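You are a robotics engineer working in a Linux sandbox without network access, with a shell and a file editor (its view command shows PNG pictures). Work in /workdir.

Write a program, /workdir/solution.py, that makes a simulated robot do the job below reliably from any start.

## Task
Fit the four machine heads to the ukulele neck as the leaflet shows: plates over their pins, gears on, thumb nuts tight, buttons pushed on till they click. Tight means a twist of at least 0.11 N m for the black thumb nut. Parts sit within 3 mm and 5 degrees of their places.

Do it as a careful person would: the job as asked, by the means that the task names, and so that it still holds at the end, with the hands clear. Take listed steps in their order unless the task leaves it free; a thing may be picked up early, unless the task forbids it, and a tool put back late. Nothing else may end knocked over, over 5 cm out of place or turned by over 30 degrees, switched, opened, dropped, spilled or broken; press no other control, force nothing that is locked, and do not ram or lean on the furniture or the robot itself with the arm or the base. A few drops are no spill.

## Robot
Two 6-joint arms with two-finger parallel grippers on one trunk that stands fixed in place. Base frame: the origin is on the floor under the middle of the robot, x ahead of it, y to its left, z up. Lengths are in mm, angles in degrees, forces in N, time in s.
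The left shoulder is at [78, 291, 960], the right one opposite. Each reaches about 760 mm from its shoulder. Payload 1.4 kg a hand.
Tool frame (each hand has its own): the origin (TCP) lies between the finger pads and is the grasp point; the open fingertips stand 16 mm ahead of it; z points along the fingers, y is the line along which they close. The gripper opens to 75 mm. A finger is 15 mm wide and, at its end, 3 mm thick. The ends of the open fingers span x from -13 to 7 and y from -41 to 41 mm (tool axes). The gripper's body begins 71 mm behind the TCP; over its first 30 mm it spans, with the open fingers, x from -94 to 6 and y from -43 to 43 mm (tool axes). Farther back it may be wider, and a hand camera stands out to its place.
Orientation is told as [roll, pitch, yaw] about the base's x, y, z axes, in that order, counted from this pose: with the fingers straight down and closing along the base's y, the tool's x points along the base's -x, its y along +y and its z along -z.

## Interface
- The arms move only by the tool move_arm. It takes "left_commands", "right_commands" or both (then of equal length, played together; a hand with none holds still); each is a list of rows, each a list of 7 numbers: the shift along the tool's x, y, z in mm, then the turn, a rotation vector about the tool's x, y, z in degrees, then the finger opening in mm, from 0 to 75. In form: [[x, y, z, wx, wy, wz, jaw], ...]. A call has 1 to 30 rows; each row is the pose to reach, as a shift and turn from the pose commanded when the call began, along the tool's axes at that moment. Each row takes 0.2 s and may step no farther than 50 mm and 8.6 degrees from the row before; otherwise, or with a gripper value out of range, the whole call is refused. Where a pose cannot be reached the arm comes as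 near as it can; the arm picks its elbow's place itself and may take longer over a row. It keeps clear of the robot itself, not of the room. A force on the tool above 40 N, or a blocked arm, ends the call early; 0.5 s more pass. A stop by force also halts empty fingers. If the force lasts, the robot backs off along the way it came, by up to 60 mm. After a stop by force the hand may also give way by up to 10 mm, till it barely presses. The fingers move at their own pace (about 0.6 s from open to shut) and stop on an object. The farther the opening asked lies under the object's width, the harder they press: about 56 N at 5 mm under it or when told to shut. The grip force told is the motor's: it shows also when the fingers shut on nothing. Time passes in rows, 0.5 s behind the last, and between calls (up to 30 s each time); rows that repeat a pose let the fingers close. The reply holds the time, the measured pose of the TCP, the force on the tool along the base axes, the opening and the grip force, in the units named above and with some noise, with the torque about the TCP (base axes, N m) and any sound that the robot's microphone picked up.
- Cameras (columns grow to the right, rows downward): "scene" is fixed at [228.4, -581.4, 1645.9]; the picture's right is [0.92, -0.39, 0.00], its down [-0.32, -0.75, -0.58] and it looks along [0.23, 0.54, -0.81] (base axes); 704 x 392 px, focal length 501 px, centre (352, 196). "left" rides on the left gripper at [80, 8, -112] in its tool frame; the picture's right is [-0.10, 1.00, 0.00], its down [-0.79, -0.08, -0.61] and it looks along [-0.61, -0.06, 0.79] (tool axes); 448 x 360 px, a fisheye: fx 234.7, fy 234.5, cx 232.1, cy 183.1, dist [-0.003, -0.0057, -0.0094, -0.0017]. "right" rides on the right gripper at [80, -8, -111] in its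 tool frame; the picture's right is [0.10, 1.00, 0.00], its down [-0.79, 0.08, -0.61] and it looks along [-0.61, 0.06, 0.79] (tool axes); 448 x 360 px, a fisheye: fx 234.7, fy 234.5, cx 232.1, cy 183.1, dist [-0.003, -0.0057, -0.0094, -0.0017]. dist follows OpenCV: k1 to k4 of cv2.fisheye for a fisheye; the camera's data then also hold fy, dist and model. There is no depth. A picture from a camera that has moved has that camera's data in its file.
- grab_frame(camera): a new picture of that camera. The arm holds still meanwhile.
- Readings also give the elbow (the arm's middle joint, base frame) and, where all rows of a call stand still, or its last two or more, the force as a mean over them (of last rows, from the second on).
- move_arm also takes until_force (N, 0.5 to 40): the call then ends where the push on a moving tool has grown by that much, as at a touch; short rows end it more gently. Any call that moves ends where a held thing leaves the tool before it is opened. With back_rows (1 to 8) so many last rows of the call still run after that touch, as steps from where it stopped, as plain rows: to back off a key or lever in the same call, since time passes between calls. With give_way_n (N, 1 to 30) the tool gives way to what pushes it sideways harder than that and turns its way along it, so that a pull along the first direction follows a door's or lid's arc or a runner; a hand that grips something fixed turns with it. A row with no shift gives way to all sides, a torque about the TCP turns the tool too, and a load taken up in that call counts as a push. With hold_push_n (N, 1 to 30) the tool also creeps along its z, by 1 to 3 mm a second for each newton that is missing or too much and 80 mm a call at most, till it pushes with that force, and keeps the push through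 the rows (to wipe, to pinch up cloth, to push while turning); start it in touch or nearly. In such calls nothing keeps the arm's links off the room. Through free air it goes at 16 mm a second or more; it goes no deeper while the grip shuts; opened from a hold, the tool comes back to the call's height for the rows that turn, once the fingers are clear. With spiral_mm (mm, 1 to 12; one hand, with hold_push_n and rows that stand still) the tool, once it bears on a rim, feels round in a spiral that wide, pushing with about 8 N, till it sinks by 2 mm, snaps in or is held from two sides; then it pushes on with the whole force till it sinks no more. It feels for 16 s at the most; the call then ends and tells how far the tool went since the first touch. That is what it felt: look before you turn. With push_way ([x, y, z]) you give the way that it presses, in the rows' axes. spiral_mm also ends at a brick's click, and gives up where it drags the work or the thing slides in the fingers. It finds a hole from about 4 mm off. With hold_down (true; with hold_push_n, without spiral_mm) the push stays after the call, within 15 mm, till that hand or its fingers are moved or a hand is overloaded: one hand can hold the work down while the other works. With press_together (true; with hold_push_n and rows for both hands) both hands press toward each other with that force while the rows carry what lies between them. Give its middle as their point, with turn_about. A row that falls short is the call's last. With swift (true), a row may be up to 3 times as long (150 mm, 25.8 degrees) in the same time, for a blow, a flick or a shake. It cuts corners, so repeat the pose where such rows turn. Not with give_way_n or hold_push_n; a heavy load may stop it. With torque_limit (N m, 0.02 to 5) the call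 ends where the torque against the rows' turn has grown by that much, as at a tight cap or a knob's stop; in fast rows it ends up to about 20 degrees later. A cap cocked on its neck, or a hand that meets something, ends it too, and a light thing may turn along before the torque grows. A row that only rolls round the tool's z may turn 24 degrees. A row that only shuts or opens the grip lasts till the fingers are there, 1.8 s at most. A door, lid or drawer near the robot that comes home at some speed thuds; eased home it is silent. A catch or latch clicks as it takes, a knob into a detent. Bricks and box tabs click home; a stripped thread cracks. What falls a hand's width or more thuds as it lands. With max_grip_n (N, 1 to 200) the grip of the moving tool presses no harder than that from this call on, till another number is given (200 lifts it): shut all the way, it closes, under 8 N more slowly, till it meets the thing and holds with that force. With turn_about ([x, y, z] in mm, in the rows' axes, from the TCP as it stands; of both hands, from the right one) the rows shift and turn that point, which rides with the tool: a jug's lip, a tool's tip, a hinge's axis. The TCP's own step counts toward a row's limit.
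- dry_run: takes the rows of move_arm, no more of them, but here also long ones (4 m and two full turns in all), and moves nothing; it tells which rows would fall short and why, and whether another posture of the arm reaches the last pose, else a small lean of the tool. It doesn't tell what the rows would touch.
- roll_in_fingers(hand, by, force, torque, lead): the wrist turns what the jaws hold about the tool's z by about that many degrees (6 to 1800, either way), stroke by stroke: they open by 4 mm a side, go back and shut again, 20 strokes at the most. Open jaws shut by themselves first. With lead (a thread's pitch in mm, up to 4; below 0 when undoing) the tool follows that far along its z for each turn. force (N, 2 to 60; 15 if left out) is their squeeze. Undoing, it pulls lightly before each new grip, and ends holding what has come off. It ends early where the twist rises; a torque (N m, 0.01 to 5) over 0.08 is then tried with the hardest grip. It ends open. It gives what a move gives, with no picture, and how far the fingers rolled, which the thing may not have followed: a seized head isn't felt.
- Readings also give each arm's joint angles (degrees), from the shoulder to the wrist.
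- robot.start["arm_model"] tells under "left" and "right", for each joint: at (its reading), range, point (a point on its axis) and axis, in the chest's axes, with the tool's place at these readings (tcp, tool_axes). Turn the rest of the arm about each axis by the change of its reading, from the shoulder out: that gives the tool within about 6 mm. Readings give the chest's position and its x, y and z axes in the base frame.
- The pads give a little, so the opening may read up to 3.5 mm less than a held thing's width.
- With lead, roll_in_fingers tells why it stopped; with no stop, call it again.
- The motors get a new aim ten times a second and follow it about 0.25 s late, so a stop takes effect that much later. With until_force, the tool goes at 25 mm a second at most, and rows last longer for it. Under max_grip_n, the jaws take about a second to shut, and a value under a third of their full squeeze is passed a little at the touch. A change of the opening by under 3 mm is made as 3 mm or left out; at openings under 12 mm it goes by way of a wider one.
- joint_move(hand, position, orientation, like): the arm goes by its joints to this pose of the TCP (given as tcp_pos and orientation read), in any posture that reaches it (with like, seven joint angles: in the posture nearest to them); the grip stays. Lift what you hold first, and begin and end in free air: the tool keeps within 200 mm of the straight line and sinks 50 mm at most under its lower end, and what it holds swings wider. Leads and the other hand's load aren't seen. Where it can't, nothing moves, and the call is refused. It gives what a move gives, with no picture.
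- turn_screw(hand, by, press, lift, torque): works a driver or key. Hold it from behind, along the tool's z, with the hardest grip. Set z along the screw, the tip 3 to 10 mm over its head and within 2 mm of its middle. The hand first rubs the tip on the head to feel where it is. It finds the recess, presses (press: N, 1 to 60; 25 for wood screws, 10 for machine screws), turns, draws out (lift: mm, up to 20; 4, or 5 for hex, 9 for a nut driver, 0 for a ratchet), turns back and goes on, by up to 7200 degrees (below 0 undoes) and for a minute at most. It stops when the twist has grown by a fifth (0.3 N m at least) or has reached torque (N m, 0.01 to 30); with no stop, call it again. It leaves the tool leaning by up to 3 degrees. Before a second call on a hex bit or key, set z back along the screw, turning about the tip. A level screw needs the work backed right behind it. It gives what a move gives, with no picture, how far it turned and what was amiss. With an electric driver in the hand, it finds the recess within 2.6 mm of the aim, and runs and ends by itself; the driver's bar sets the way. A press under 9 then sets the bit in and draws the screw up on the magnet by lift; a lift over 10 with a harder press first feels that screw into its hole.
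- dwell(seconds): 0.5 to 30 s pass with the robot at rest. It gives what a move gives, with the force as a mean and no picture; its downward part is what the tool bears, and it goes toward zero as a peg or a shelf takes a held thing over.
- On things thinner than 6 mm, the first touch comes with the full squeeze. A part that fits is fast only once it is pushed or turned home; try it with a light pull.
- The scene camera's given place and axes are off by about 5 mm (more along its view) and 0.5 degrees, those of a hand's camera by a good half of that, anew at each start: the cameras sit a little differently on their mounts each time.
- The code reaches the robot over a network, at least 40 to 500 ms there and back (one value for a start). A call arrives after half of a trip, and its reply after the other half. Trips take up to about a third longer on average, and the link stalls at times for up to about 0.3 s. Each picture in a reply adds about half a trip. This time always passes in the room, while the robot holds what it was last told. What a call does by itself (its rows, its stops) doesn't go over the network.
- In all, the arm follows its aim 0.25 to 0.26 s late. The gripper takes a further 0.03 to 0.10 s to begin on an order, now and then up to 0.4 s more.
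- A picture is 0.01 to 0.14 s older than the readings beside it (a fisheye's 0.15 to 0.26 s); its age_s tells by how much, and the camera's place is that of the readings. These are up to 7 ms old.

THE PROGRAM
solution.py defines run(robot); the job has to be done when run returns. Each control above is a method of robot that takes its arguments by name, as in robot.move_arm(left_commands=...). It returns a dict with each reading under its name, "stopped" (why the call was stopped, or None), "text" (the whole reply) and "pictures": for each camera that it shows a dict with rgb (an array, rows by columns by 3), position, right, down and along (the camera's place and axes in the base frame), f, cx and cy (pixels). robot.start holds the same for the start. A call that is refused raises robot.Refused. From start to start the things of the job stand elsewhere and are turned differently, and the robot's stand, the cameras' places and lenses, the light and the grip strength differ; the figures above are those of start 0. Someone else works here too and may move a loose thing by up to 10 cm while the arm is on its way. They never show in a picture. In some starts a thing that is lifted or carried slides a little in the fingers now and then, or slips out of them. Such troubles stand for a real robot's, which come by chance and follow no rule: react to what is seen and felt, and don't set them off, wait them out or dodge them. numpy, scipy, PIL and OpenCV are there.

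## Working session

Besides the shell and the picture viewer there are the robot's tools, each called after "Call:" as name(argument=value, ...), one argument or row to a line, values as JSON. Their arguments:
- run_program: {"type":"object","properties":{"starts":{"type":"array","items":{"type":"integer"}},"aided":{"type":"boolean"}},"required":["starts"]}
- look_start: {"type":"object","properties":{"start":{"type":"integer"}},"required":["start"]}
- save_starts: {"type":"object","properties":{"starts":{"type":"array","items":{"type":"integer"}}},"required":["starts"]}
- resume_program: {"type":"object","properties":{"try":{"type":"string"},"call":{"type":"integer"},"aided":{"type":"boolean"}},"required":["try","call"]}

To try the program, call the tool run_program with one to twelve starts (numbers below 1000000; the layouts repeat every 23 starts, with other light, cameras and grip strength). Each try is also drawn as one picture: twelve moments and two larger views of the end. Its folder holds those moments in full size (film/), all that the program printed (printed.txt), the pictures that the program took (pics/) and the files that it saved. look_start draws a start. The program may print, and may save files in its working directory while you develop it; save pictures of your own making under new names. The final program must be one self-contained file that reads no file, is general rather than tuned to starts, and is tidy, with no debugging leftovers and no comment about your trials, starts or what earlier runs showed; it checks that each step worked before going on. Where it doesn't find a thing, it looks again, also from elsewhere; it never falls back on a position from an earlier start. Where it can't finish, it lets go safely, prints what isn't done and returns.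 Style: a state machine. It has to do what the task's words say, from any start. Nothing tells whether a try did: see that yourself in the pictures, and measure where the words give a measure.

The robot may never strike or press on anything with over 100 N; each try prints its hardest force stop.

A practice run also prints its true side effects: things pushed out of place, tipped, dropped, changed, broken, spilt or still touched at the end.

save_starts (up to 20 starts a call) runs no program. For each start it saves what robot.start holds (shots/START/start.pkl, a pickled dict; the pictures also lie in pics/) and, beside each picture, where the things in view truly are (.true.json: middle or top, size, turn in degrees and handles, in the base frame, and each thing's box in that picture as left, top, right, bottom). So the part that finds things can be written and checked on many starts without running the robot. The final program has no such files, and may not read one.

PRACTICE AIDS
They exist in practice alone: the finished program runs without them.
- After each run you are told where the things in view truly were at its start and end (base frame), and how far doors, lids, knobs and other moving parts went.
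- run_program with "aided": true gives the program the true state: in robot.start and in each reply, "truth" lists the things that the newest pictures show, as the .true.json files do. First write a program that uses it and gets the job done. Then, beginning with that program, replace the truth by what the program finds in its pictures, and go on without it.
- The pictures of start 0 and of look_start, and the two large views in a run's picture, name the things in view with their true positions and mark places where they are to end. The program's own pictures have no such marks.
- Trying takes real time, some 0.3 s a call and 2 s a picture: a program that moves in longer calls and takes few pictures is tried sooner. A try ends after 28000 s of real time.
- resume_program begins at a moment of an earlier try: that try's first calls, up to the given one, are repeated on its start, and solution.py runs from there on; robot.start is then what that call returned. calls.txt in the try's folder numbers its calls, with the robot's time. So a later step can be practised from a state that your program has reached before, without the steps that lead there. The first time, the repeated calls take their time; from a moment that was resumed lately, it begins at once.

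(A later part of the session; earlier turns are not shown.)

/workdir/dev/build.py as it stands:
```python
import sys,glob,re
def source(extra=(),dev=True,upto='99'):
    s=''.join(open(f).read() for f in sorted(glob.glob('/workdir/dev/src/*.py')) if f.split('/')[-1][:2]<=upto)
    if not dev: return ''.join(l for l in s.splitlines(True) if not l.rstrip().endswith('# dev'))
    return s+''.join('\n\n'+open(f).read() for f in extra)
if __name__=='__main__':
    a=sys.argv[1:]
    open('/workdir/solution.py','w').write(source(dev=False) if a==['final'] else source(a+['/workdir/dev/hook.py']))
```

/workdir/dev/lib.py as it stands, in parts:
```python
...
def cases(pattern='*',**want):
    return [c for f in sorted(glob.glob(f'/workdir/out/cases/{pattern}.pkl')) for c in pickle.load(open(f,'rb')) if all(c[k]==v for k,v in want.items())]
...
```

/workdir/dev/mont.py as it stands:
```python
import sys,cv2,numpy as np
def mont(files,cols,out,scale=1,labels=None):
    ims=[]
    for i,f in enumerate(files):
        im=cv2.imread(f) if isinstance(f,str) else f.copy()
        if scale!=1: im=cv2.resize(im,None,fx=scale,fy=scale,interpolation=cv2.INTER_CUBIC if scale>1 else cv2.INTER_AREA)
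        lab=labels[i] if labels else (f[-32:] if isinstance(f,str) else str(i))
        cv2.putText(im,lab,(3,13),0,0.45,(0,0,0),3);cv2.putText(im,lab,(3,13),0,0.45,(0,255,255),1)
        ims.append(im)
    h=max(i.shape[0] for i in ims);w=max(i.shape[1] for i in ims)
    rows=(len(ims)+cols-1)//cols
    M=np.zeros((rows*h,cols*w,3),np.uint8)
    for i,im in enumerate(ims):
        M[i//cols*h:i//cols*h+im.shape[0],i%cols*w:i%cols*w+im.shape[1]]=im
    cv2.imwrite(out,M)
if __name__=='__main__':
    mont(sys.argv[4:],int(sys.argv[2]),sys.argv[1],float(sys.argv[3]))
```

```bash
cd /workdir && cat dev/src/90_machine.py dev/src/86_stock.py
```

```text
# --------------------------------------------------------------------------- the state machine

@dataclass
class Step:
    """One part to fit on one seat. Its part is the one that sits there so far."""
    kind: str
    seat: int
    part: Thing = None
    done: bool = False
    setbacks: float = 0


class Job:
    """Each state is a method that does one thing, checks it and returns the next state."""

    PATIENCE = 8

    def __init__(self, robot):
        self.shop = Shop(robot)
        self.steps = {(kind, seat): Step(kind, seat) for kind in KINDS for seat in range(len(SEATS))}
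        self.step, self.arm = self.steps["plate", 0], self.shop.arms[0]
        self.part = self.plan = self.goal = None
        self.aside, self.mishaps = False, 0

    def run(self):
        state = self.survey
        while state is not None:
            note("STATE", state.__name__)  # dev
            try:
                state = state()
            except Trouble as trouble:
                print(f"{state.__name__}: {trouble}")
                note("TROUBLE", trouble)  # dev
                state = self.after_trouble(state)

    def after_trouble(self, state):
        if state == self.finish:
            return self.report
        if state not in (self.survey, self.recover, self.put_back):
            self.setback(1)
            return self.recover
        self.mishaps += 1
        if self.mishaps >= 4:
            return self.finish
        return self.survey if state == self.survey else self.recover

    def setback(self, weight):
        if not self.aside:
            self.step.setbacks += weight
        if self.part is not None:
            self.part.balks += weight

    @property
    def home(self):
        """Where the present step's part belongs, in the neck's frame."""
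        plate = self.steps["plate", self.step.seat].part
        if self.step.kind == "button" and plate is not None:
            return button_home(self.shop, plate)
        return SEATS[self.step.seat] @ frame(KINDS[self.step.kind].home)

    def is_due(self, step):
        below = list(KINDS)[:list(KINDS).index(step.kind)]
        return not step.done and step.setbacks < self.PATIENCE and all(self.steps[kind, step.seat].done for kind in below)

    def lacking(self, kind):
        return sum(step.kind == kind and step.part is None for step in self.steps.values())

    def likeliest(self, kind):
        """The loose parts of a kind that are still needed."""
        return sorted(self.shop.loose([kind]), key=lambda part: 0.05 * part.balks - part.trust)[:self.lacking(kind)]

    # ---- getting ready

    def survey(self):
        shop = self.shop

        def unsure():
            return [kind for kind in KINDS if len(shop.loose([kind], 0.6)) < self.lacking(kind)]

        survey(shop)
        take_stock(shop, shop.survey, KINDS, shop.neck.pose[:3, 3], 480)
        if unsure():
            look_round(shop, unsure(), shop.neck.pose[:3, 3], 480, lambda found: not unsure())
        note("SURVEYED", *[(part.kind, round(float(part.trust), 2), *part.middle[:2].round().tolist()) for part in shop.parts])  # dev
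        return self.make_room

    def make_room(self):
        """The leaflet may stand too close behind the neck for a hand to get at the far shafts."""
        shop = self.shop
        homes = shop.neck.pose @ np.array(SEATS[2:]) @ frame(KINDS["button"].home)
        for button in self.likeliest("button")[:1]:
            distance = wanted_room(shop, button, homes)
            if distance:
                self.arm = shop.nearest_first(shop.leaflet.pose[:3, 3])[0]
                push_leaflet(shop, self.arm, distance)
        return self.choose

    def choose(self):
        """Take up the next step. Parts that the shafts would shut in are moved aside before the first."""
        shop, self.mishaps = self.shop, 0
        cramped = [part for kind in KINDS for part in self.likeliest(kind) if not shop.fitted and part.balks < 2
                   and shop.beside_neck(part.middle) < 45 and taking_costs(shop, part, True).min() > 14]
        self.aside = bool(cramped)
        if cramped:
            self.part = min(cramped, key=lambda part: taking_costs(shop, part).min())
            self.step = self.steps[self.part.kind, 0]
            return self.approach
        step = self.step = next((step for step in self.steps.values() if self.is_due(step)), None)
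        if step is None:
            return self.finish
        self.part, self.goal = step.part, self.home
        if step.part is not None:
            return self.check

        def bother(part):
            direct = plan_move(shop, part, shop.neck.pose @ self.home, stops=False).cost
            return min(direct, 40) + min(taking_costs(shop, part).min(), 30) + 10 * (part.balks - part.trust)

        self.part = min(self.likeliest(step.kind), key=bother, default=None)
        return self.search if self.part is None else self.approach

    # ---- finding

    def search(self):
        """No part of the kind is known any more: look over the whole bench again."""
        self.setback(1)
        if not look_round(self.shop, [self.step.kind], self.shop.neck.pose[:3, 3], 480, bool):
            self.setback(2)
            print(f"search: no {KINDS[self.step.kind].name} is to be seen")
        return self.choose

    def approach(self):
        """Hover over the part and make sure of its kind and its pose."""
        shop, part = self.shop, self.part
        if self.step.setbacks >= self.PATIENCE:
            return self.choose
        shop.heights.leave_out([part] if part.trust > 0.55 else [])
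        plan = self.plan = plan_move(shop, part, shop.neck.pose @ self.home, int(part.balks), aside=self.aside)
        note("PLAN", part.kind, "aside" if self.aside else self.step.seat, part.middle, plan.grasp.arm.side, plan.grasp.turn, plan.grasp.tilt, plan.direct, plan.cost, plan.taking, plan.goal[:3, 3], yaw_of(plan.goal))  # dev
        if part.parent is shop.bench and not (plan.taking < 25 and np.isfinite(plan.cost)):
            way_out = plan_slide(shop, part)
            note("SLIDE", way_out.cost, way_out.shift)  # dev
            if way_out.cost < (plan.taking + 5 if np.isfinite(plan.cost) else np.inf):
                self.plan = way_out
                return self.slide_out
        if not np.isfinite(plan.cost):
            raise Trouble(f"no hand can take the {KINDS[part.kind].name}")
        return self.hover(plan.grasp.arm, raised(plan.grasp.pose(part.kind, part.pose), HOVER), KINDS[part.kind].opening) or self.pick

    def hover(self, arm, pose, opening):
        """Go over the part and look. Returns the state to go on with if it doesn't lie as planned."""
        shop, part, before = self.shop, self.part, self.part.pose
        self.arm = arm
        shop.park(shop.other(arm))
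        shop.travel(arm, pose, opening)
        if part.parent is shop.bench and not confirm(shop, shop.look(arm), part):
            return self.find_again
        change = twist_of(inverse(before) @ part.pose)
        if np.linalg.norm(change[:3]) > 15 or abs(change[5]) > 12:
            self.setback(0.25)
            return self.choose if self.aside else self.approach
        return None

    def find_again(self):
        """The part does not show where it was: look round that place. If it is there after all, it is shy."""
        shop, part, place = self.shop, self.part, self.part.middle
        known = shop.loose([part.kind])
        self.setback(0.5)

        def enough(found):
            return any(other is part or other not in known for other in found)

        found = look_round(shop, [part.kind], place, 150, enough)
        if part in found:
            part.is_shy = np.linalg.norm(part.middle - place) < 8 and part.trust > 0.6
        else:
            shop.parts.remove(part)
        return self.choose

    # ---- moving parts

    def slide_out(self):
        """No hand gets round the part where it lies: slide it out with a fingertip."""
        self.setback(0.5)
        instead = self.hover(self.plan.arm, raised(self.plan.hand, 22), 0)
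        if instead is None:
            slide(self.shop, self.part, self.plan)
        return instead or self.choose

    def pick(self):
        shop, plan, is_round = self.shop, self.plan, KINDS[self.part.kind].is_round
        self.goal = plan.goal @ spin(2, plan.grasp.turn * is_round)
        if plan.direct:
            self.goal = self.home @ spin(2, yaw_of(inverse(shop.neck.pose @ self.home) @ self.goal) * is_round)
        pick(shop, self.part, plan.grasp)
        if self.step.part is self.part:
            self.step.part = None
            if not draw_off(shop, self.arm, self.home):
                self.goal = self.home
                return self.release
        self.arm.move([self.arm.model.joints_for(self.arm.within_reach(raised(self.arm.pose, HOVER)))], step=12)
        return self.bring if plan.direct else self.restage

    def restage(self):
        """Lay the part down where it can be taken in a better way."""
        set_down(self.shop, self.arm, self.goal)
        self.setback(0.4)
        return self.choose if self.aside else self.approach

    def bring(self):
        shop, arm = self.shop, self.arm
        entry = self.goal @ frame(KINDS[self.part.kind].entry)
        shop.travel(arm, hand_for(arm, shop.neck.pose @ raised(entry, 12)))
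        line_up(shop, arm, entry)
        return self.push_on if self.part.kind == "button" else self.put_on

    # ---- fitting

    def put_on(self):
        thread(self.shop, self.arm, self.goal)
        if self.part.kind != "nut":
            sink(self.shop, self.arm, self.goal)
        return self.release

    def push_on(self):
        pusher = ButtonPusher(self.shop, self.arm, self.steps["plate", self.step.seat].part)
        pusher.enter()
        pusher.push()
        self.goal = pusher.home
        return self.release

    def release(self):
        self.step.part = self.part
        self.shop.fitted.add((self.step.kind, self.step.seat))
        let_go(self.shop, self.arm, self.shop.neck, KINDS[self.part.kind].opening - 3)
        return self.check

    def check(self):
        """See whether the part sits in its place. If it sits amiss, take it again."""
        shop, part = self.shop, self.part
        verdict = inspect(shop, self.arm, part, self.goal)
        if verdict == "amiss":
            print(f"check: the {KINDS[part.kind].name} sits amiss")
            self.setback(1)
            return self.approach
        if verdict == "unseen" and self.has_fallen():
            print(f"check: the {KINDS[part.kind].name} has come off")
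            self.setback(1)
            shop.parts.remove(part)
            self.step.part = None
            return self.choose
        if part.kind == "nut":
            return self.tighten
        self.step.done = True
        return self.choose

    def has_fallen(self):
        """Whether one more part of the kind lies near the seat than before."""
        known = self.shop.loose([self.part.kind])
        found = look_round(self.shop, [self.part.kind], self.part.middle, 150, lambda found: set(found) - set(known))
        return any(part not in known and part.trust > 0.65 for part in found)

    def tighten(self):
        shop = self.shop
        turner = NutTurner(shop, self.part, self.goal)
        self.arm = turner.arm
        turner.arrive()
        turner.run_down()
        if not any(turner.tighten() for _ in range(3)):
            raise Trouble("the thumb nut does not get tight")
        self.step.done = True
        self.steps["plate", self.step.seat].part.put(shop.neck, SEATS[self.step.seat], [0.4, 0.4, 0, 0, 0, 2])
        return self.choose

    # ---- troubles and the end

    def recover(self):
        """Free the hand, and lay down or find again what it held."""
        shop, arm = self.shop, self.arm
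        if holds(arm):
            return self.put_back
        lost = arm.held is not None
        if lost or shop.clearance(arm, arm.model.q, arm.gap) < 8:
            let_go(shop, arm, shop.bench, max(arm.gap, KINDS[self.step.kind].opening))
        if lost:
            lay(shop, self.part, self.part.pose, 1)
        return self.find_again if self.part is not None and self.part.parent is shop.bench and (lost or self.part.balks > 1) else self.choose

    def put_back(self):
        """Take the held part off the neck, if it comes off, and lay it on the bench."""
        shop, arm = self.shop, self.arm
        if np.linalg.norm(offset(shop, self.part, self.home)[:3]) < 25 and not draw_off(shop, arm, self.home):
            return self.release
        arm.lift(15)
        set_down(shop, arm, resting_place(shop, arm))
        return self.choose

    def finish(self):
        for arm in self.shop.arms:
            if holds(arm):
                set_down(self.shop, arm, resting_place(self.shop, arm))
            self.shop.park(arm)
        return self.report

    def report(self):
        undone = [f"{KINDS[step.kind].name} {step.seat + 1}" for step in self.steps.values() if not step.done]
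        print("Not done: " + ", ".join(undone) if undone else "All four machine heads are fitted.")


def run(robot):
    Job(robot).run()


# ------------------------------------------------------------------------------- keeping stock

def take_stock(shop, views, kinds, centre, reach):
    """Note the parts that the views show round a place. Returns the likely ones among them."""
    found = []
    for find in detect(shop, views, kinds, centre, reach):
        part = shop.part_at(find.middle)
        if part is None:
            part = Thing(shop.belief, find.kind, SHAPES[find.kind], shop.bench, np.eye(4), np.zeros(6))
            shop.parts.append(part)
        elif part.parent is not shop.bench or (part.kind != find.kind and part.trust > find.support):
            continue
        part.kind, part.shape, part.trust = find.kind, SHAPES[find.kind], find.support
        lay(shop, part, find.pose, 1)
        found.append(part)
    shop.heights.leave_out(shop.loose(KINDS, 0.6))
    return [part for part in found if part.trust > 0.5]


def look_round(shop, kinds, centre, reach, enough):
    """Take new views of the bench round a place, with one arm and then the other, until they show enough."""
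    cells = bench_cells(shop)
    cells = cells[np.linalg.norm(cells[:, :2] - centre[:2], axis=1) < reach]
    wanted, views, found = np.full(len(cells), 3.0), [], []
    for arm in shop.nearest_first(centre):
        shop.park(shop.other(arm))
        views += cover(shop, arm, cells, wanted, 2 + reach // 150, shop.random.uniform(130, 190))
        found = take_stock(shop, views, kinds, centre, reach)
        note("FOUND", *[(part.kind, round(float(part.trust), 2), *part.middle[:2].round().tolist()) for part in found])  # dev
        if enough(found):
            break
    return found


def confirm(shop, view, part):
    """Make sure from close by that a part lies where it is thought to, and how it is turned."""
    if not shop.shows(view, part):
        return part.is_shy
    seen = shop.measure(view, part, slack=slack_of(part, ON_BENCH))
    find = appraise(shop, [view], part.kind, part.pose[:3, 3])
    note("confirm", part.kind, find.support, find.snugness, twist_of(inverse(part.pose) @ find.pose))  # dev
    if not KINDS[part.kind].is_round and abs(wrap(yaw_of(find.pose) - yaw_of(part.pose))) > 15 and find.support > 0.7:
        lay(shop, part, find.pose, 0.5)
    return find.support > (0.35 if seen else 0.7) or part.is_shy


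def resting_place(shop, arm):
    """A level pose on a bare spot of the bench to which the hand can bring what it holds."""
    part = arm.held
    spots = free_spots(shop, part)
    options = grid(np.arange(len(spots)), HEADINGS)
    poses = spot_poses(shop, part, spots, options)
    hands = hand_for(arm, poses)
    cost = awkwardness(shop, arm, [hands, raised(hands, HOVER)], KINDS[part.kind].opening, part)
    if not np.isfinite(cost.min(initial=np.inf)):
        raise Trouble("there is no place to lay the part down")
    return poses[(cost + np.linalg.norm(twist_of(inverse(arm.pose) @ hands), axis=1) / 100).argmin()]
```

```bash
cd /workdir && cat dev/src/65_room.py dev/src/75_survey.py
```

```text
# ----------------------------------------------------------------------------------- the room

def box_distance(points, low, high):
    over = np.maximum(np.subtract(low, points), points - high)
    return np.linalg.norm(np.maximum(over, 0), axis=-1) + np.minimum(over.max(-1), 0)


def hand_balls(gap):
    """Balls (x, y, z, radius) that cover the hand; the first eight are the fingers' ends."""
    ends = [(5.5, 1.5, 15, 1.5), (-3, 1.5, 15, 1.5), (4, 3, 0, 3), (-16, 2.5, 0, 3)]
    roots = [(1, 6, -20, 6), (-35, 5, -20, 6), (-3, 10, -42, 10), (-32, 9, -42, 10), (-62, 8, -42, 10),
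             (-5, 12, -62, 12), (-45, 12, -62, 12), (-83, 12, -62, 12)]
    fingers = [(x, way * (gap / 2 + y), z, r) for x, y, z, r in ends + roots for way in (-1, 1)]
    body = [(x, y, -86, 17) for x in (-10, -44, -78) for y in (-30, 30)]
    return np.array(fingers + body + [(-44, 0, -125, 34), (-44, 0, -170, 40), (30, 0, -140, 12), (86, 0, -119, 24)], float)


class Heights:
    """How high things stand on the bench, carved out of the views that show it bare.

    Shiny things mirror the bench in their flanks, so up to some height a top alone counts too."""

    CELL, CORNER, CELLS = 3.0, np.array([0.0, -750.0]), (310, 500)
    LEVELS = np.array([4, 12, 22, 33, 44, 54, 64, 74, 95, 130, 180, 240.0])
    SHINY = 75

    def __init__(self, shop):
        self.floor = shop.bench.pose[2, 3]
        self.cells = self.CORNER + self.CELL * grid(*map(np.arange, self.CELLS))
        standing = np.ones(len(self.cells), bool)
        beyond_platform = box_distance(self.cells, PLATFORM.corners.min(0)[:2], PLATFORM.corners.max(0)[:2]) > 45
        self.layers = []
        for level in self.LEVELS:
            points = np.c_[self.cells, np.full(len(self.cells), self.floor + level)]
            seen, clear, bare = sum(view.votes(points[standing], shop) for view in shop.survey)
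            if not self.layers:
                self.bare = ((bare >= 1) & (bare >= 0.7 * seen)).reshape(self.CELLS)
                self.top = cv2.morphologyEx(self.bare.astype(np.uint8), cv2.MORPH_CLOSE, np.ones((15, 15), np.uint8)) > 0
            standing[standing] = (seen > 0) & (clear < 0.25 * seen)
            layer = standing & beyond_platform
            if 20 < level < self.SHINY:
                over = self.top.ravel() & beyond_platform
                layer[over] |= self.floating(shop, points[over])
            self.layers.append(cv2.morphologyEx(layer.reshape(self.CELLS).astype(np.uint8), cv2.MORPH_OPEN, np.ones((3, 3), np.uint8)))
        self.distances = None

    def floating(self, shop, points):
        """Which points hide the bench from several views and lie in front of it in hardly any."""
        seen = clear = hiding = 0
        for view in shop.survey:
            eye, votes = view.camera[:3, 3], view.votes(points, shop)
            behind = eye + (points - eye) * (eye[2] - self.floor) / (eye[2] - points[:, 2:])
            seen, clear, hiding = seen + votes[0], clear + votes[1], hiding + (votes[0] > votes[1]) * self.at(self.top, behind)
        return (hiding >= 2) & (seen >= 3) & (clear < 0.2 * seen)

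    def leave_out(self, parts):
        """Parts are kept track of one by one, so their places count as bare here."""
        for part in parts:
            near = np.linalg.norm(self.cells - part.middle[:2], axis=1) < part.shape.radius + 7
            self.bare |= near.reshape(self.CELLS)
            for layer in self.layers[:4]:
                layer[near.reshape(self.CELLS)] = 0
        self.distances = np.dstack([self.spread(1 - layer) for layer in self.layers])

    def spread(self, free):
        return np.minimum(cv2.distanceTransform(free.astype(np.uint8), cv2.DIST_L2, 5) * self.CELL, 300)

    def at(self, table, points):
        index = np.clip(np.round((points[..., :2] - self.CORNER) / self.CELL), 0, np.subtract(self.CELLS, 1)).astype(int)
        return table[index[..., 0], index[..., 1]]

    def distance(self, points):
        tops = self.floor + np.append(self.LEVELS[1:], 300)
        return np.hypot(self.at(self.distances, points), np.maximum(points[..., 2:] - tops, 0)).min(-1)


def unscreened(shop, eye, points, beyond=1.0, margin=2):
    """Which rays from the eye to the points, drawn out that many times, miss the platform, the neck and the leaflet."""
    free = np.ones(len(points), bool)
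    for shape, pose, doubt in ((PLATFORM, np.eye(4), 12), (NECK, shop.neck.pose, 0), (LEAFLET, shop.leaflet.pose, 4)):
        into = inverse(pose)
        for solid in shape.body[:2]:
            free[free] = solid.entry(carry(into, eye), carry(into, points[free]), margin + doubt) > beyond
    return free


class View:
    """A picture with the readings that belong to it."""

    def __init__(self, picture, arm):
        self.picture, self.model, self.q = picture, arm.model, arm.model.q
        self.fingers = finger_shape(round(arm.gap, 1))

    def cameras(self, x):
        return self.model.camera_poses(x, self.q)

    @property
    def camera(self):
        return self.cameras(self.model.belief.mean)

    def open_pixels(self):
        """Where the picture shows the room and not the hand."""
        pixels = grid(*map(np.arange, self.picture.size // 4)) * 4 + 1.5
        into = inverse(self.model.pose_at(self.q)) @ self.camera
        hidden = self.fingers.hides(into[:3, 3], carry(into, 400 * self.picture.rays(pixels)), 2.5)
        mask = (self.picture.shows(pixels) & ~hidden).reshape(self.picture.size // 4).T
        return cv2.resize(mask.astype(np.float32), self.picture.size.tolist(), interpolation=cv2.INTER_NEAREST)

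    def colours(self, points):
        """The colours that the picture has at points of the room, and which of them it shows."""
        pixels = self.picture.project(carry(inverse(self.camera), points))
        return sample(self.picture.colour, pixels), sample(self.open_pixels, pixels) > 0.5

    def detail(self):
        """The picture's small dark and light marks."""
        bright = self.picture.colour[..., 2]
        marks = np.clip(cv2.GaussianBlur(bright, (0, 0), 1.2) - cv2.GaussianBlur(bright, (0, 0), 6), -0.2, 0.2)
        return marks * cv2.erode(self.open_pixels, np.ones((13, 13), np.uint8))

    def votes(self, points, shop):
        """For each point: seen; seen in front of the bench or the floor; seen in front of the bench."""
        colour, shown = self.colours(points)
        shown &= np.linalg.norm(points - self.camera[:3, 3], axis=1) < 650
        shown[shown] = unscreened(shop, self.camera[:3, 3], points[shown], 3)
        bare = likeness("bench", colour) > 0.5
        floor = (colour[:, 0] > 0.1) & (colour[:, 1] > 0.15)
        return np.array([shown, shown & (bare | floor), shown & bare], int)


# -------------------------------------------------------------------------------------- survey

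def find_neck(shop):
    """Look about from high up and match the neck's shape to the mahogany that shows."""
    views = []
    for inward, turn in ((-5, 0), (30, 10), (10, -35), (25, 45)):
        for arm in shop.arms:
            way = -np.sign(arm.linkage.foot[1])
            shop.travel(arm, lookout(arm, way * inward, 250, 50, 18, way * turn), 75)
            views.append(shop.look(arm))
            shop.measure_fingers(views[-1])
        if len(views) >= 4:
            merit, x, y, z, yaw = max(match_neck(views, z) for z in arm.linkage.foot[2] - np.arange(120, 241, 30))
            trace("neck", merit, x, y, z, yaw)  # dev
            if merit > 0.4:
                shop.bench = Thing(shop.belief, "bench", None, None, flat(0, 0, z - NECK_HEIGHT), [0, 0, 25, 0, 0, 0])
                shop.neck = Thing(shop.belief, "neck", NECK, shop.bench, flat(x, y, NECK_HEIGHT, yaw), [25, 25, 0.2, 0.05, 0.05, 5])
                return views
    raise Trouble("the neck is not to be seen")


def match_neck(views, z):
    cells = grid(np.arange(100, 900, 6), np.arange(-700, 700, 6), [z])
    total, count = np.zeros((2, len(cells)), np.float32)
    for view in views:
        colour, shown = view.colours(cells)
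        weight = shown / np.linalg.norm(cells - view.camera[:3, 3], axis=1) ** 4 * 400 ** 4
        total += weight * likeness("wood", colour) * ramp(colour[:, 1], 0.25, 0.15)
        count += weight
    wood = (total / (count + 0.05)).reshape(134, 234)
    best = []
    for yaw in range(-90, 91, 5):
        stencil = np.zeros((121, 121), np.uint8)
        for outline in (HEADSTOCK, grid((-22, 22), (-330, -100))[[0, 1, 3, 2]]):
            corners = carry(spin(2, yaw), np.c_[outline, 0 * outline[:, 0]])[:, 1::-1] / 6 + 60
            cv2.fillConvexPoly(stencil, cv2.convexHull(np.round(corners).astype(np.int32)), 1)
        rim = cv2.dilate(stencil, np.ones((11, 11), np.uint8)) - stencil
        merit = cv2.filter2D(wood, -1, (stencil / stencil.sum() - rim / rim.sum()).astype(np.float32), borderType=cv2.BORDER_CONSTANT)
        best.append((merit.max(), *cells[merit.argmax()], yaw))
    return max(best)


def find_leaflet(shop):
    """Find the plane behind the neck in which all views agree on the leaflet's print, then its edges."""
    def poses(options):
        return shop.neck.pose @ frame(np.c_[options[:, :2], np.full(len(options), -NECK_HEIGHT)]) @ spin(2, options[:, 2])

    def best(options, count):
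        marks = (np.array([sample(view.detail, view.picture.project(carry(into @ pose, sheet))) for view, into in views])
                 for pose in poses(options))
        return options[np.argsort([(mark ** 2).sum() - (mark.sum(0) ** 2).sum() for mark in marks])[:count]]

    views = [(view, inverse(view.camera)) for view in shop.survey]
    sheet = carry(spin(1, 30), grid([0], span(220, 6), np.arange(70, 290, 6)))
    coarse = best(grid(np.arange(25, 200, 6), [-110], span(22, 2)), 5)
    middle = poses(best(np.vstack([option + grid(span(4, 1.4), [0], span(1.2, 0.6)) for option in coarse]), 1))[0]
    twists = np.outer(span(180, 3), np.eye(6)[1])
    merit = sum(shop.tracker(view, LEAFLET, shop.leaflet).sparse_scores(into @ middle, twists) for view, into in views)
    local = inverse(shop.bench.pose) @ middle @ twisted(twists[np.argmax(merit)])
    shop.leaflet = Thing(shop.belief, "leaflet", LEAFLET, shop.bench, local, [2, 3, 0, 0, 0, 0.5])
    trace("leaflet", twist_of(shop.leaflet.seen_from(shop.neck)), merit.max())  # dev


def viewpoints(shop, arm, target, distances, lowest):
    """Postures, clear of everything, from which the camera has the target well in view."""
    options = grid(distances, span(105, 15), np.arange(-20, 41, 10))
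    gaze = unit(np.array([0, -0.28, 1.0]))
    points = carry(arm.model.mount, options[:, :1] * gaze)
    poses = hand_pose(target, bearing(target - arm.linkage.foot) + options[:, 1], options[:, 2], points)
    q = arm.model.joints_for(poses)
    tips = carry(poses, TIP)
    fit = (arm.linkage.spare(q) > 6) & (tips[:, 2] > shop.bench.pose[2, 3] + lowest)
    fit[fit] = shop.clearance(arm, q[fit], 75) > 25
    return poses[fit], options[fit]


def calibrate(shop, arm, distances, lowest, count):
    """See the headstock from postures that differ as much as they can."""
    taken, seen = [], 0
    for _ in range(count + 2):
        poses, options = viewpoints(shop, arm, shop.neck.pose[:3, 3], distances, lowest)
        if seen == count or not len(poses):
            break
        marks = options / (60, 60, 18)
        if taken:
            merit = np.linalg.norm(marks[:, None] - taken, axis=2).min(1) - 0.5 * marks[:, 0] - 0.3 * np.abs(marks[:, 1])
        else:
            merit = -np.abs(marks[:, 1]) - 0.5 * marks[:, 0]
        taken.append(marks[merit.argmax()])
        shop.travel(arm, poses[merit.argmax()], 75)
        view = shop.look(arm)
        shop.survey.append(view)
        seen += view.anchored
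    return seen


def cover(shop, arm, cells, wanted, count, height=190):
    """Take the views that show most of the cells; wanted tells how many more views each needs."""
    options = grid(span(75, 15), np.arange(200, 481, 40), (-15, 0, 15), span(80, 40))
    poses = lookout(arm, options[:, 0], options[:, 1], shop.bench.pose[2, 3] + height - arm.linkage.foot[2], options[:, 2], options[:, 3])
    q = arm.model.joints_for(poses)
    local = carry(inverse(shop.neck.pose) @ poses, (0, 0, 0))
    fit = (arm.linkage.spare(q) > 6) & (np.abs(local[:, 1]) < 330) & (local[:, 0] < 40)
    fit[fit] = shop.clearance(arm, q[fit], 75) > 30
    poses, sample_view = poses[fit], next(view for view in shop.survey if view.model is arm.model)
    worth = []
    for camera in poses @ arm.model.mount:
        shown = sample(sample_view.open_pixels, sample_view.picture.project(carry(inverse(camera), cells))) > 0.5
        shown[shown] = unscreened(shop, camera[:3, 3], cells[shown], margin=10)
        worth.append(shown * ramp(np.linalg.norm(cells - camera[:3, 3], axis=1), 560, 380))
    worth, views = np.array(worth), []
    for _ in range(count * (len(poses) > 0)):
        gains = worth @ np.maximum(wanted, 0) ** 2
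        best = gains.argmax()
        if gains[best] < 0.02 * len(cells):
            break
        wanted -= worth[best]
        shop.travel(arm, poses[best], 75)
        views.append(shop.look(arm))
        worth[np.linalg.norm((poses @ arm.model.mount - poses[best] @ arm.model.mount)[:, :3, 3], axis=1) < 60] = 0
    return views


def bench_cells(shop):
    """Points all over the part of the bench that the arms can get at."""
    cells = carry(shop.neck.pose, grid(span(320, 22), span(440, 30), [4 - NECK_HEIGHT]))
    reach = np.min([np.linalg.norm(cells[:, :2] - arm.linkage.foot[:2], axis=1) for arm in shop.arms], axis=0)
    return cells[(reach < 760) & (shop.distances(cells) > 0) & (shop.beside_neck(cells) > 10)]


def survey(shop):
    shop.neck = shop.leaflet = None
    for arm in shop.arms:
        arm.model.forget()
    lookouts = find_neck(shop)
    shop.survey = []
    arms = shop.nearest_first(shop.neck.pose[:3, 3])
    for arm in arms:
        shop.park(shop.other(arm))
        if not calibrate(shop, arm, (260, 320, 400, 500), 190, 3):
            raise Trouble(f"the {arm.side} camera does not make out the headstock")
    shop.survey += lookouts
    find_leaflet(shop)
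    cells = bench_cells(shop)
    wanted = np.full(len(cells), 3.0)
    for arm in arms[::-1]:
        shop.park(shop.other(arm))
        calibrate(shop, arm, (180, 220), 95, 2)
        shop.survey += cover(shop, arm, cells, wanted, 5)
    find_leaflet(shop)
    shop.heights = Heights(shop)
    shop.heights.leave_out([])
```

```bash
cd /workdir && cat dev/lib.py dev/w.py dev/cases.py dev/x_guard.py dev/n.sh; cat dev/ed.py
```

```text
import os;os.environ.setdefault("OMP_NUM_THREADS","1");os.environ.setdefault("OPENBLAS_NUM_THREADS","1")
import sys,json,pickle,time,os,glob
sys.path.insert(0,'/workdir/dev')
from build import source
from mont import mont
_own=os.environ.get('SOL')
if _own: exec(compile(open(glob.glob(f'/workdir/runs/{_own}*')[0]+'/solution.py').read().split('import pickle as _pickle')[0],'own.py','exec'))
else: exec(compile(source(),'solution.py','exec'))
np.set_printoptions(suppress=True,precision=2,linewidth=190)
_LOG=[(0,0,{})]
def note(*a,**k): pass
def trace(*a,**k): pass
def overlay(rgb,uv,size=380,cols=None,half=None):
    m=(uv.min(0)+uv.max(0))/2;h=half or np.clip(np.ptp(uv,axis=0).max()/2+8,20,230);z=size/2/h
    M=np.array([[-z,0,size/2+z*m[0]],[0,-z,size/2+z*m[1]]]);im=cv2.warpAffine(np.ascontiguousarray(rgb[...,::-1]),M,(size,size),flags=cv2.INTER_CUBIC)
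    for i,p in enumerate(uv@M[:,:2].T+M[:,2]):
        if cols is not False: cv2.circle(im,tuple((p*16).astype(int)),18,(0,255,0) if cols is None else cols[i],-1,cv2.LINE_AA,4)
    return im
def show(tr,pose,size=380,half=None,dots=True):
    P,N,M=tr.outline(pose)
    rgb=(255*(tr.picture.light/255)**(1/2.2)).round().astype(np.uint8)
    if len(P)<2: return cv2.resize(rgb[::-1,::-1,::-1],(size,size))
    uv,n=tr.pixels(pose,P,N);d,w=tr.picture.edges(uv,n,M,1.5)
    return overlay(rgb,uv,size,dots and [(0,255,0) if a>.3 and abs(b)<1.2 else (255,0,255) for a,b in zip(w,d)],half)
def sheet(ims,cols=5,path='/workdir/out/m.png'):
    ims=list(ims)
    while len(ims)%cols and len(ims)>cols: ims.append(0*ims[0])
    cv2.imwrite(path,np.vstack([np.hstack(ims[i:i+cols]) for i in range(0,len(ims),cols)]))
def label(im,text):
    for k,t in enumerate(text.split('\n')): cv2.putText(im,t,(3,14+15*k),0,.45,(255,255,0),1,cv2.LINE_AA)
    return im
def cases(pattern='*',**want):
    return [c for f in sorted(glob.glob(f'/workdir/out/cases/{pattern}.pkl')) for c in pickle.load(open(f,'rb')) if all(c[k]==v for k,v in want.items())]
def case_tracker(c,shape):
    pic=Picture(dict(c['data'],rgb=cv2.imread(c['file'])[...,::-1].copy()),c['colour'])
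    table=dict(SHAPES,NECK=NECK,LEAFLET=LEAFLET,PLATFORM=PLATFORM,fingers=finger_shape(round(c['gap'],1)))
    return Tracker(pic,shape,[(table[n],p) for n,p in c['screens']])
def plot(series,size=(250,230),title='',lim=None):
    "series: list of (x,y) arrays"
    im=np.full((size[1],size[0],3),40,np.uint8);X=np.concatenate([np.ravel(s[0]) for s in series]);Y=np.concatenate([np.ravel(s[1]) for s in series])
    lo,hi=(np.array([X.min(),Y.min()]),np.array([X.max(),Y.max()])) if lim is None else map(np.array,lim)
    f=lambda x,y:np.c_[10+(x-lo[0])/(hi[0]-lo[0]+1e-9)*(size[0]-20),size[1]-10-(y-lo[1])/(hi[1]-lo[1]+1e-9)*(size[1]-45)].astype(np.int32)
    cv2.polylines(im,[f(np.array([lo[0],hi[0]]),np.zeros(2)),f(np.zeros(2),np.array([lo[1],hi[1]]))],False,(90,90,90))
    for (x,y),c in zip(series,itertools.cycle([(0,255,0),(0,160,255),(255,200,0),(255,0,255),(255,255,255),(0,0,255)])):
        p=f(np.asarray(x),np.asarray(y));cv2.polylines(im,[p],False,c,1,cv2.LINE_AA)
        for a in p: cv2.circle(im,tuple(map(int,a)),2,c,-1)
    cv2.rectangle(im,(0,0),size,(0,0,0),2)
    return label(im,f'{title}\nx {lo[0]:.1f}..{hi[0]:.1f} y {lo[1]:.2f}..{hi[1]:.2f}')
def load_shop(layout):
    "a shop as surveyed, without views"
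    s=pickle.load(open(f'/workdir/out/shops/{layout}.pkl','rb'))
    class R: start=s['start']
    shop=Shop(R())
    for k,v in s['arms'].items(): shop.belief.mean[shop.belief.blocks[k]]=v
    shop.bench=Thing(shop.belief,'bench',None,None,s['bench'],np.zeros(6))
    shop.neck=Thing(shop.belief,'neck',NECK,shop.bench,inverse(s['bench'])@s['neck'],np.zeros(6))
    shop.leaflet=Thing(shop.belief,'leaflet',LEAFLET,shop.bench,inverse(s['bench'])@s['leaflet'],np.zeros(6))
    for kind,pose,trust in s['parts']:
        p=Thing(shop.belief,kind,SHAPES[kind],shop.bench,inverse(s['bench'])@pose,np.zeros(6));p.trust=trust;shop.parts.append(p)
    shop.heights=Heights.__new__(Heights);shop.heights.__dict__.update(s['heights'])
    return shop
NAMES={'machine head':'plate','brass gear':'gear','black thumb nut':'nut','tuning button':'button'}
def truths(layout):
    out={}
    for f in glob.glob(f'/workdir/shots/{layout}/pics/*.true.json'):
        d=json.load(open(f));d=d if isinstance(d,list) else next(v for v in d.values() if isinstance(v,list))
        for t in d: out[t['name'],tuple(t['centre'])]=t
    return list(out.values())
def load_views(layout,when='late'):
    s=pickle.load(open(f'/workdir/out/shops/v{layout}.pkl','rb'));w=s[when]
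    class R: start=s['start']
    shop=Shop(R())
    for k,v in w['arms'].items(): shop.belief.mean[shop.belief.blocks[k]]=v
    shop.bench=Thing(shop.belief,'bench',None,None,w['bench'],np.zeros(6))
    shop.neck=Thing(shop.belief,'neck',NECK,shop.bench,inverse(w['bench'])@w['neck'],np.zeros(6))
    for c in s['views'][:w['count']]:
        arm=shop.arms[SIDES.index(c['side'])];v=View(Picture(dict(c['data'],rgb=cv2.imread(c['file'])[...,::-1].copy()),c['colour']),arm)
        v.q=c['q'];v.fingers=finger_shape(round(c['gap'],1));v.n=c['n'];shop.survey.append(v)
    return shop
"python3 dev/w.py RUN:call:kind[:half][:e] ... draws the sighting (or with e the expected pose)"
from lib import *
ims=[]
for a in sys.argv[1:]:
    run,call,kind,*rest=a.split(':');half=int(rest[0]) if rest and rest[0] else None
    cs=[c for c in cases('*'+run) if (c['kind']==kind or kind=='shaft' and c['shaft'])]
    c=min(cs,key=lambda c:abs(c['call']-int(call)))
    shape=SHAFT if c['shaft'] else NECK if kind=='neck' else (LYING_SHAPES if c['where']=='bench' else LIFTED_SHAPES).get(kind,SHAPES.get(kind))
    t=case_tracker(c,shape)
    ims.append(label(show(t,c['expected' if 'e' in rest else 'pose'],380,half,'n' not in rest),f"{run} {c['call']} {kind} {c['where']} {c['support']:.2f}"))
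sheet(ims,4)
"SOL=RUN python3 dev/cases.py  -> out/cases/RUN.pkl with every sighting of the run, replayed with its own program"
from replay import *
name=os.environ['SOL'];out=[];names={id(NECK):'NECK',id(LEAFLET):'LEAFLET',id(PLATFORM):'PLATFORM',**{id(v):k for k,v in SHAPES.items()}}
r=Replay(name);lib.note=lambda *a:None
look=Shop.look;take=Shop.take_in;cur={}
def mylook(s,arm):
    cur.update(arm=arm,colour=s.bench_colours[arm.side],gap=arm.gap);return look(s,arm)
def mytake(s,tracker,thing,support,count,slack,function):
    e,sl=s.belief.linearise(function);cur.update(expected=e,cov=sl@s.belief.cov@sl.T,slack=slack,thing=thing,shop=s);return take(s,tracker,thing,support,count,slack,function)
def tr(tag,*a):
    if tag!='sight' or cur['thing'] is None: return
    nm,t,g,off,cov,sur,good=a;s=cur['shop'];th=cur['thing'];arm=cur['arm']
    out.append(dict(run=name,call=r.n,kind=th.kind,shifted='*' in nm,good=good,support=g.support,pose=g.pose,expected=cur['expected'],cov=cur['cov'],slack=cur['slack'],
      where='bench' if th.parent is s.bench else 'neck' if th.parent is s.neck else 'hand',file=r.files[r.k-1],data=r.log[r.n-1][2]['pictures'][arm.side],colour=cur['colour'],gap=cur['gap'],
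      screens=[(names.get(id(sh),'fingers'),inverse(p)) for sh,p in t.screens],shaft=t.shape is SHAFT,truth=r.log[r.n-1][2].get('truth'),side=arm.side,q=arm.model.q,hand=arm.pose,camera=arm.model.camera_poses(s.belief.mean,arm.model.q),neck=s.neck.pose,held=arm.held and arm.held.kind,hold=arm.hold))
Shop.look=mylook;Shop.take_in=mytake;lib.trace=tr
try: lib.run(r)
except End as e: print('replay',e,r.n,len(r.log))
os.makedirs('out/cases',exist_ok=True);pickle.dump(out,open(f'out/cases/{name}.pkl','wb'));print(name,len(out))
_after=Job.after_trouble;_choose=Job.choose
def _guard(self):
    t=_LOG[-1][2].get('t',0)
    return getattr(self,'n',0)>8 or t>4200
def after_trouble(self,state):
    self.n=getattr(self,'n',0)+1
    return self.report if _guard(self) else _after(self,state)
def choose(self):
    return self.finish if _guard(self) else _choose(self)
Job.after_trouble=after_trouble;Job.choose=choose
#!/bin/bash
# n.sh RUN from to [exclude-pattern]
awk -v a=$2 -v b=$3 '{n=substr($1,2)+0; if(n>=a&&n<=b) print}' /workdir/runs/$1/notes.txt | grep -vE "${4:-zzzz}" | sed -E 's/ t=[0-9]+\]/]/; s/ +/ /g' | cut -c1-150
def sub(p,*pairs):
    import glob
    p=glob.glob('/workdir/dev/src/'+p+'*')[0];s=open(p).read()
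    for a,b in zip(pairs[::2],pairs[1::2]):
        assert s.count(a)==1,(p,a,s.count(a));s=s.replace(a,b)
    open(p,'w').write(s)
def cut(p,a,b,new):
    import glob
    p=glob.glob('/workdir/dev/src/'+p+'*')[0];s=open(p).read()
    assert s.count(a)==1,(p,a,s.count(a));i=s.index(a);j=s.index(b,i+1) if b else len(s)
    open(p,'w').write(s[:i]+new+s[j:])
```

```bash
cd /workdir && python3 dev/w.py start25:560:nut:50 start25:600:nut:50 start25:740:nut:50 start29:461:nut:50 start29:234:gear:60 start29:263:gear:60 start29:298:gear:60 start25:72:gear:60 start29:409:nut:50 start33:56:nut:60 start33:106:nut:60 start33:118:nut:60
```

```text
(no output)
```

View /workdir/out/m.png

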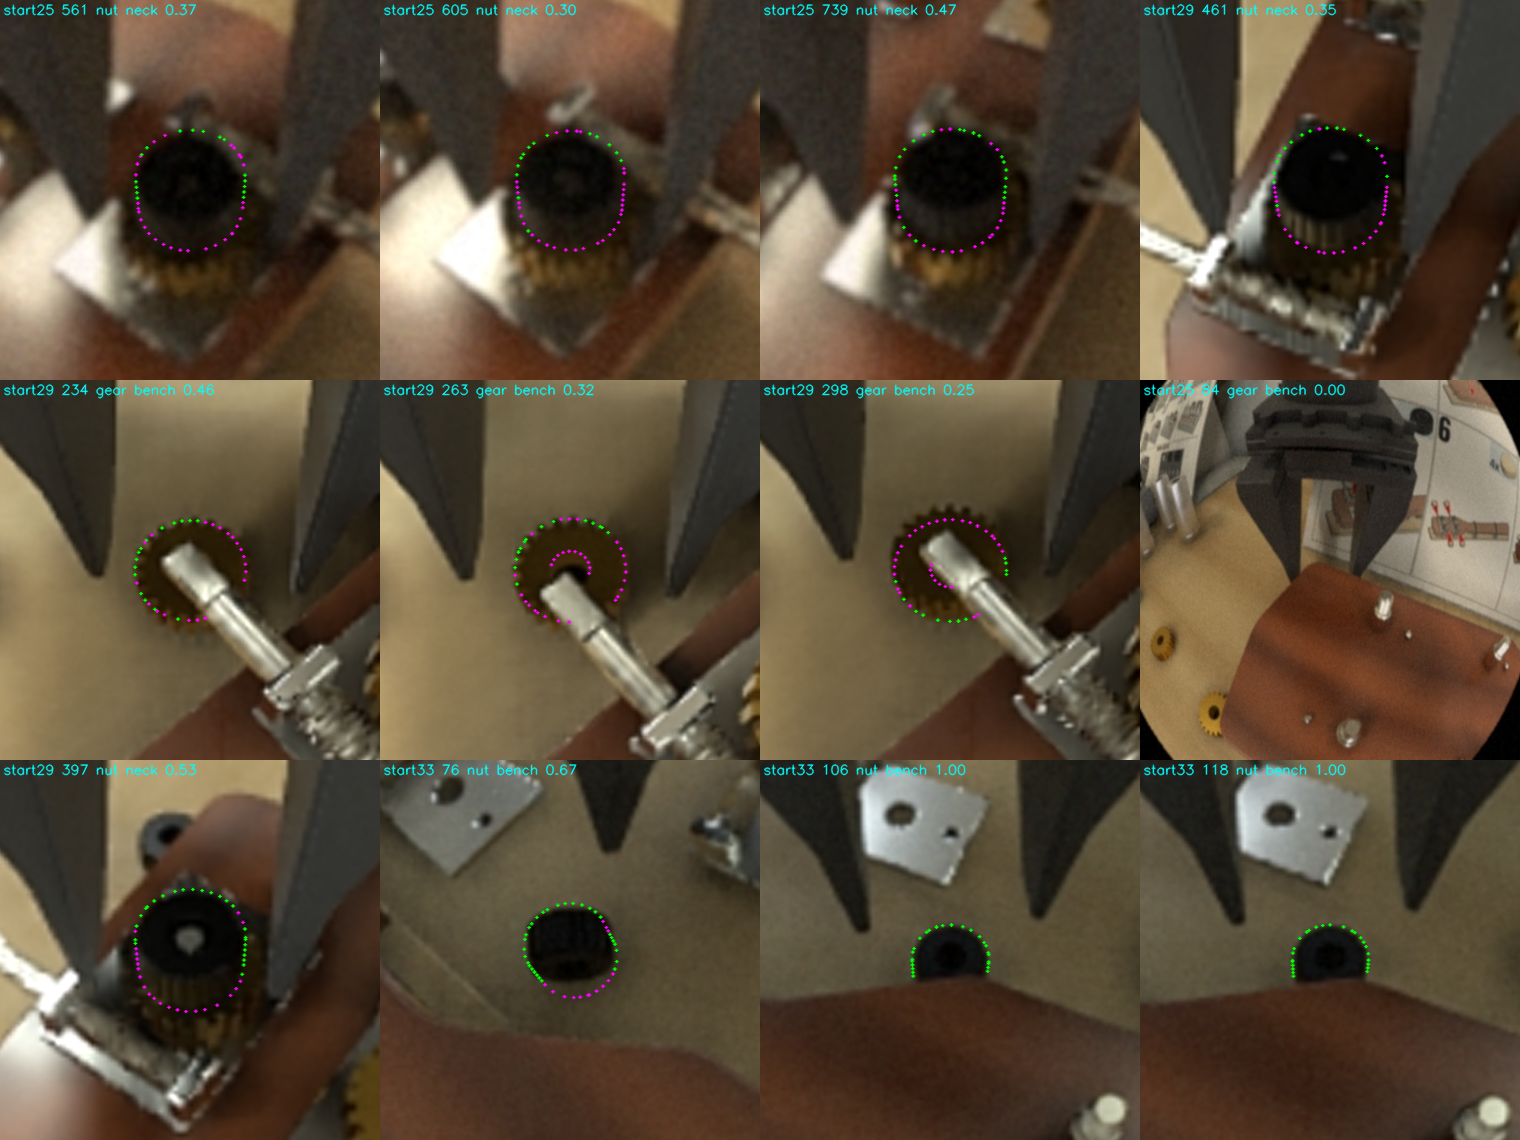

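```bash
cd /workdir && dev/n.sh 028_start33 50 125 "fingers|sight.*neck" | head -70; cat > dev/t3.py <<'E'
from lib import *
for c in cases('028_start33',kind='nut'):
    if c['call']<125:
        p=(c['camera']@c['pose'])[:3,3]
        t=min([t for t in c['truth'] if 'nut' in t['name'] or 'cap' in t['name']],key=lambda t:np.linalg.norm(np.array(t['centre'])-p),default=None)
        print(c['call'],c['where'],round(c['support'],2),p,t and {k:t[k] for k in t if k!='box'})
E
python3 dev/t3.py
```

```text
[50] see neck ok sup 0.92 n 119 sur 0.5 [-0.09 0.32 -0.63 0.05 0.07 -0.05]
[52] see neck ok sup 0.86 n 64 sur 0.5 [ 0.48 0.82 -0.27 0.01 -0.01 0.12]
[54] see neck NO sup 0.81 n 36 sur 1.0 [-2.54 -0.71 -0.46 -0.09 0.24 -0.14]
[54] leaflet [ 72.62 -59.03 -49.8 -0. 0. 2. ] 323.53204
[54] SURVEYED ('nut', 1.0, 585.0, 202.0) ('nut', 1.0, 310.0, 212.0) ('button', 1.0, 458.0, 197.0) ('button', 1.0, 325.0, 8.0) ('button', 1.0, 324.0, -
[54] STATE make_room
[54] STATE choose
[54] STATE approach
[54] PLAN nut aside [462.58 -85.1 740.03] left 0.0 -30.0 True inf inf [479.68 45.31 794.83] 75.26
[54] SLIDE 13.43 [-43.3 -25. 0. ]
[54] STATE slide_out
[57] see neck ok sup 0.75 n 78 sur 2.0 [-1.45 -0.3 2.25 -0.14 -0.4 0.1 ]
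[57] STATE find_again
[60] see neck ok sup 0.95 n 116 sur 0.7 [-0.95 -0.19 -0.52 0.01 0.18 -0.03]
[63] see neck ok sup 0.98 n 108 sur 1.3 [ 0.73 1.43 -0.07 -0.08 0.2 -0.3 ]
[66] see neck ok sup 0.93 n 177 sur 1.4 [-1.6 -0.52 0.29 0.06 0.14 -0.08]
[66] FOUND ('nut', 0.97, 463.0, -84.0)
[66] STATE choose
[66] STATE approach
[66] PLAN nut aside [462.88 -83.87 742.75] left 0.0 -30.0 True inf inf [479.22 46.47 797.55] 75.23
[66] SLIDE 14.3 [-43.3 -25. 0. ]
[66] STATE slide_out
[70] see neck ok sup 0.73 n 79 sur 1.1 [-0.64 -0.66 0.56 -0.16 -0.11 0.05]
[72] poke [1.66 2.71 8.68] [-0.4 0.7 3.4]
[73] slid [-31.94 -13.67 -0. ] [-21.65 -12.5 0. ] [ 1.6 -1.8 -0.3]
[76] see neck ok sup 0.72 n 55 sur 2.6 [ 1.46 -1.1 -0.39 -0.11 -0.04 -0.27]
[76] see nut ok sup 0.67 n 43 sur 3.2 [20.87 2.23 -0.11 -0.01 -0.06 0.25]
[78] poke [-3.17 5.83 -0.78] [-0.4 -0.4 2.5]
[79] slid [-23.3 -2.59 -0. ] [-23.01 -9.78 0. ] [2.9 0. 1.6]
[82] see neck ok sup 0.80 n 48 sur 1.3 [-0.05 -0.51 -0.84 0.04 0.11 -0.19]
[82] see nut ok sup 0.64 n 44 sur 2.6 [ 7.63 15.97 -0.04 0.01 -0.01 0.35]
[84] poke [-0.21 3.41 4.24] [-0.3 0.4 1.5]
[85] slid [-15.06 -14.06 -0. ] [-11.44 -21.89 0. ] [-0.6 1.8 1.7]
[88] see neck NO sup 0.90 n 39 sur 0.5 [ 0.17 -0.25 -0.19 -0.02 0.02 -0.06]
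[88] see nut ok sup 0.67 n 45 sur 3.7 [ 5.67 23.84 0.07 0.04 0.01 0.42]
[90] poke [-1.99 5.53 8.14] [-1.1 0.7 1.8]
[91] slid [ -3.59 -26.93 -0. ] [ -0.78 -24.99 0. ] [-0.9 2.2 2.7]
[94] see neck ok sup 0.98 n 44 sur 1.5 [ 1.08 -0.27 -0.26 -0.1 -0.05 -0.02]
[94] see nut NO sup 0.00 n 33 sur 0.0 [ 0. 0. 0. -0. 0. 0.]
[94] TROUBLE the thumb nut has not come along
[94] STATE recover
[94] STATE find_again
[97] see neck ok sup 0.94 n 161 sur 0.7 [-0.53 -0.1 -0.01 0. 0.09 -0.12]
[100] see neck ok sup 0.94 n 97 sur 1.0 [-0.59 -0.77 -1.06 -0.09 0.17 0.09]
[102] see neck ok sup 0.97 n 114 sur 0.7 [ 0.46 0.72 0.57 0.09 0.01 -0.06]
[102] FOUND ('nut', 1.0, 432.0, -73.0)
[102] STATE choose
[102] STATE approach
[102] PLAN nut aside [432.41 -72.53 740.8 ] left 210.0 0.0 False 18.19 6.73 [285. -24. 735.8] 60.0
[106] see neck ok sup 0.57 n 102 sur 1.0 [ 0.23 0.16 0.69 0.17 0.07 -0.1 ]
[106] see nut ok sup 1.00 n 25 sur 0.2 [ 0.5 0.36 -0.05 0.01 -0.01 0.02]
[106] confirm nut 0.0 0.0 [0. 0. 0. 0. 0. 0.]
[106] STATE find_again
[109] see neck ok sup 0.94 n 109 sur 1.1 [ 0.44 -0.36 -1.05 -0.04 0.04 -0.16]
[111] see neck ok sup 0.95 n 141 sur 0.9 [-1.07 0.87 0.28 0.05 0.05 0.04]
[114] see neck ok sup 0.96 n 119 sur 1.0 [-0.27 0.4 0.56 0.13 0.08 -0.13]
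[114] FOUND ('nut', 1.0, 433.0, -73.0)
[114] STATE choose
[114] STATE approach
[114] PLAN nut aside [432.58 -72.87 741.14] left 210.0 0.0 False 18.25 6.79 [285. -24. 736.14] 60.0
[118] see neck ok sup 0.55 n 101 sur 0.9 [-0.25 -0.11 0.76 0.04 0.06 0.02]
[118] see nut ok sup 1.00 n 25 sur 0.2 [ 0.15 0.56 -0.06 0.02 -0.01 0.01]
[118] confirm nut 0.0 0.0 [0. 0. 0. 0. 0. 0.]
[118] STATE pick
[120] see neck ok sup 0.63 n 80 sur 1.6 [-0.44 0.23 0.42 -0.02 0.07 0.04]
[120] see nut ok sup 0.94 n 18 sur 0.6 [ 0.17 0.02 -0.07 0.01 -0. 0. ]
[121] touch -1.12
[122] pick off [-0.36 -1.2 2.06 0.12 -0.07 -0.06]
[123] gap 15.8 49.5
[124] STATE restage
76 bench 0.67 [451.82 -95.32 736.17] {'name': 'black thumb nut', 'centre': [445.0, -98.0, 748.0], 'size': [18.0, 18.0, 10.0], 'yaw': -43.0, 'tilt': 90, 'foot_top_z': [737.0, 760.0]}
82 bench 0.64 [432.46 -83.36 735.86] {'name': 'black thumb nut', 'centre': [429.0, -84.0, 748.0], 'size': [18.0, 18.0, 10.0], 'yaw': -52.0, 'tilt': 90, 'foot_top_z': [737.0, 760.0]}
88 bench 0.67 [421.64 -77.2  735.58] {'name': 'black thumb nut', 'centre': [421.0, -74.0, 748.0], 'size': [18.0, 18.0, 10.0], 'yaw': -51.0, 'tilt': 90, 'foot_top_z': [737.0, 760.0]}
94 bench 0.0 [ 416.84 -108.82  734.63] {'name': 'black thumb nut', 'centre': [431.0, -66.0, 745.0], 'size': [18.0, 18.0, 10.0], 'yaw': -74.0, 'tilt': 0, 'foot_top_z': [740.0, 750.0]}
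106 bench 1.0 [432.91 -72.17 735.8 ] {'name': 'black thumb nut', 'centre': [431.0, -66.0, 745.0], 'size': [18.0, 18.0, 10.0], 'yaw': -74.0, 'tilt': 0, 'foot_top_z': [740.0, 750.0]}
118 bench 1.0 [432.73 -72.31 736.22] {'name': 'black thumb nut', 'centre': [431.0, -66.0, 745.0], 'size': [18.0, 18.0, 10.0], 'yaw': -74.0, 'tilt': 0, 'foot_top_z': [740.0, 750.0]}
120 bench 0.94 [432.87 -72.42 737.08] {'name': 'black thumb nut', 'centre': [431.0, -66.0, 745.0], 'size': [18.0, 18.0, 10.0], 'yaw': -74.0, 'tilt': 0, 'foot_top_z': [740.0, 750.0]}
```

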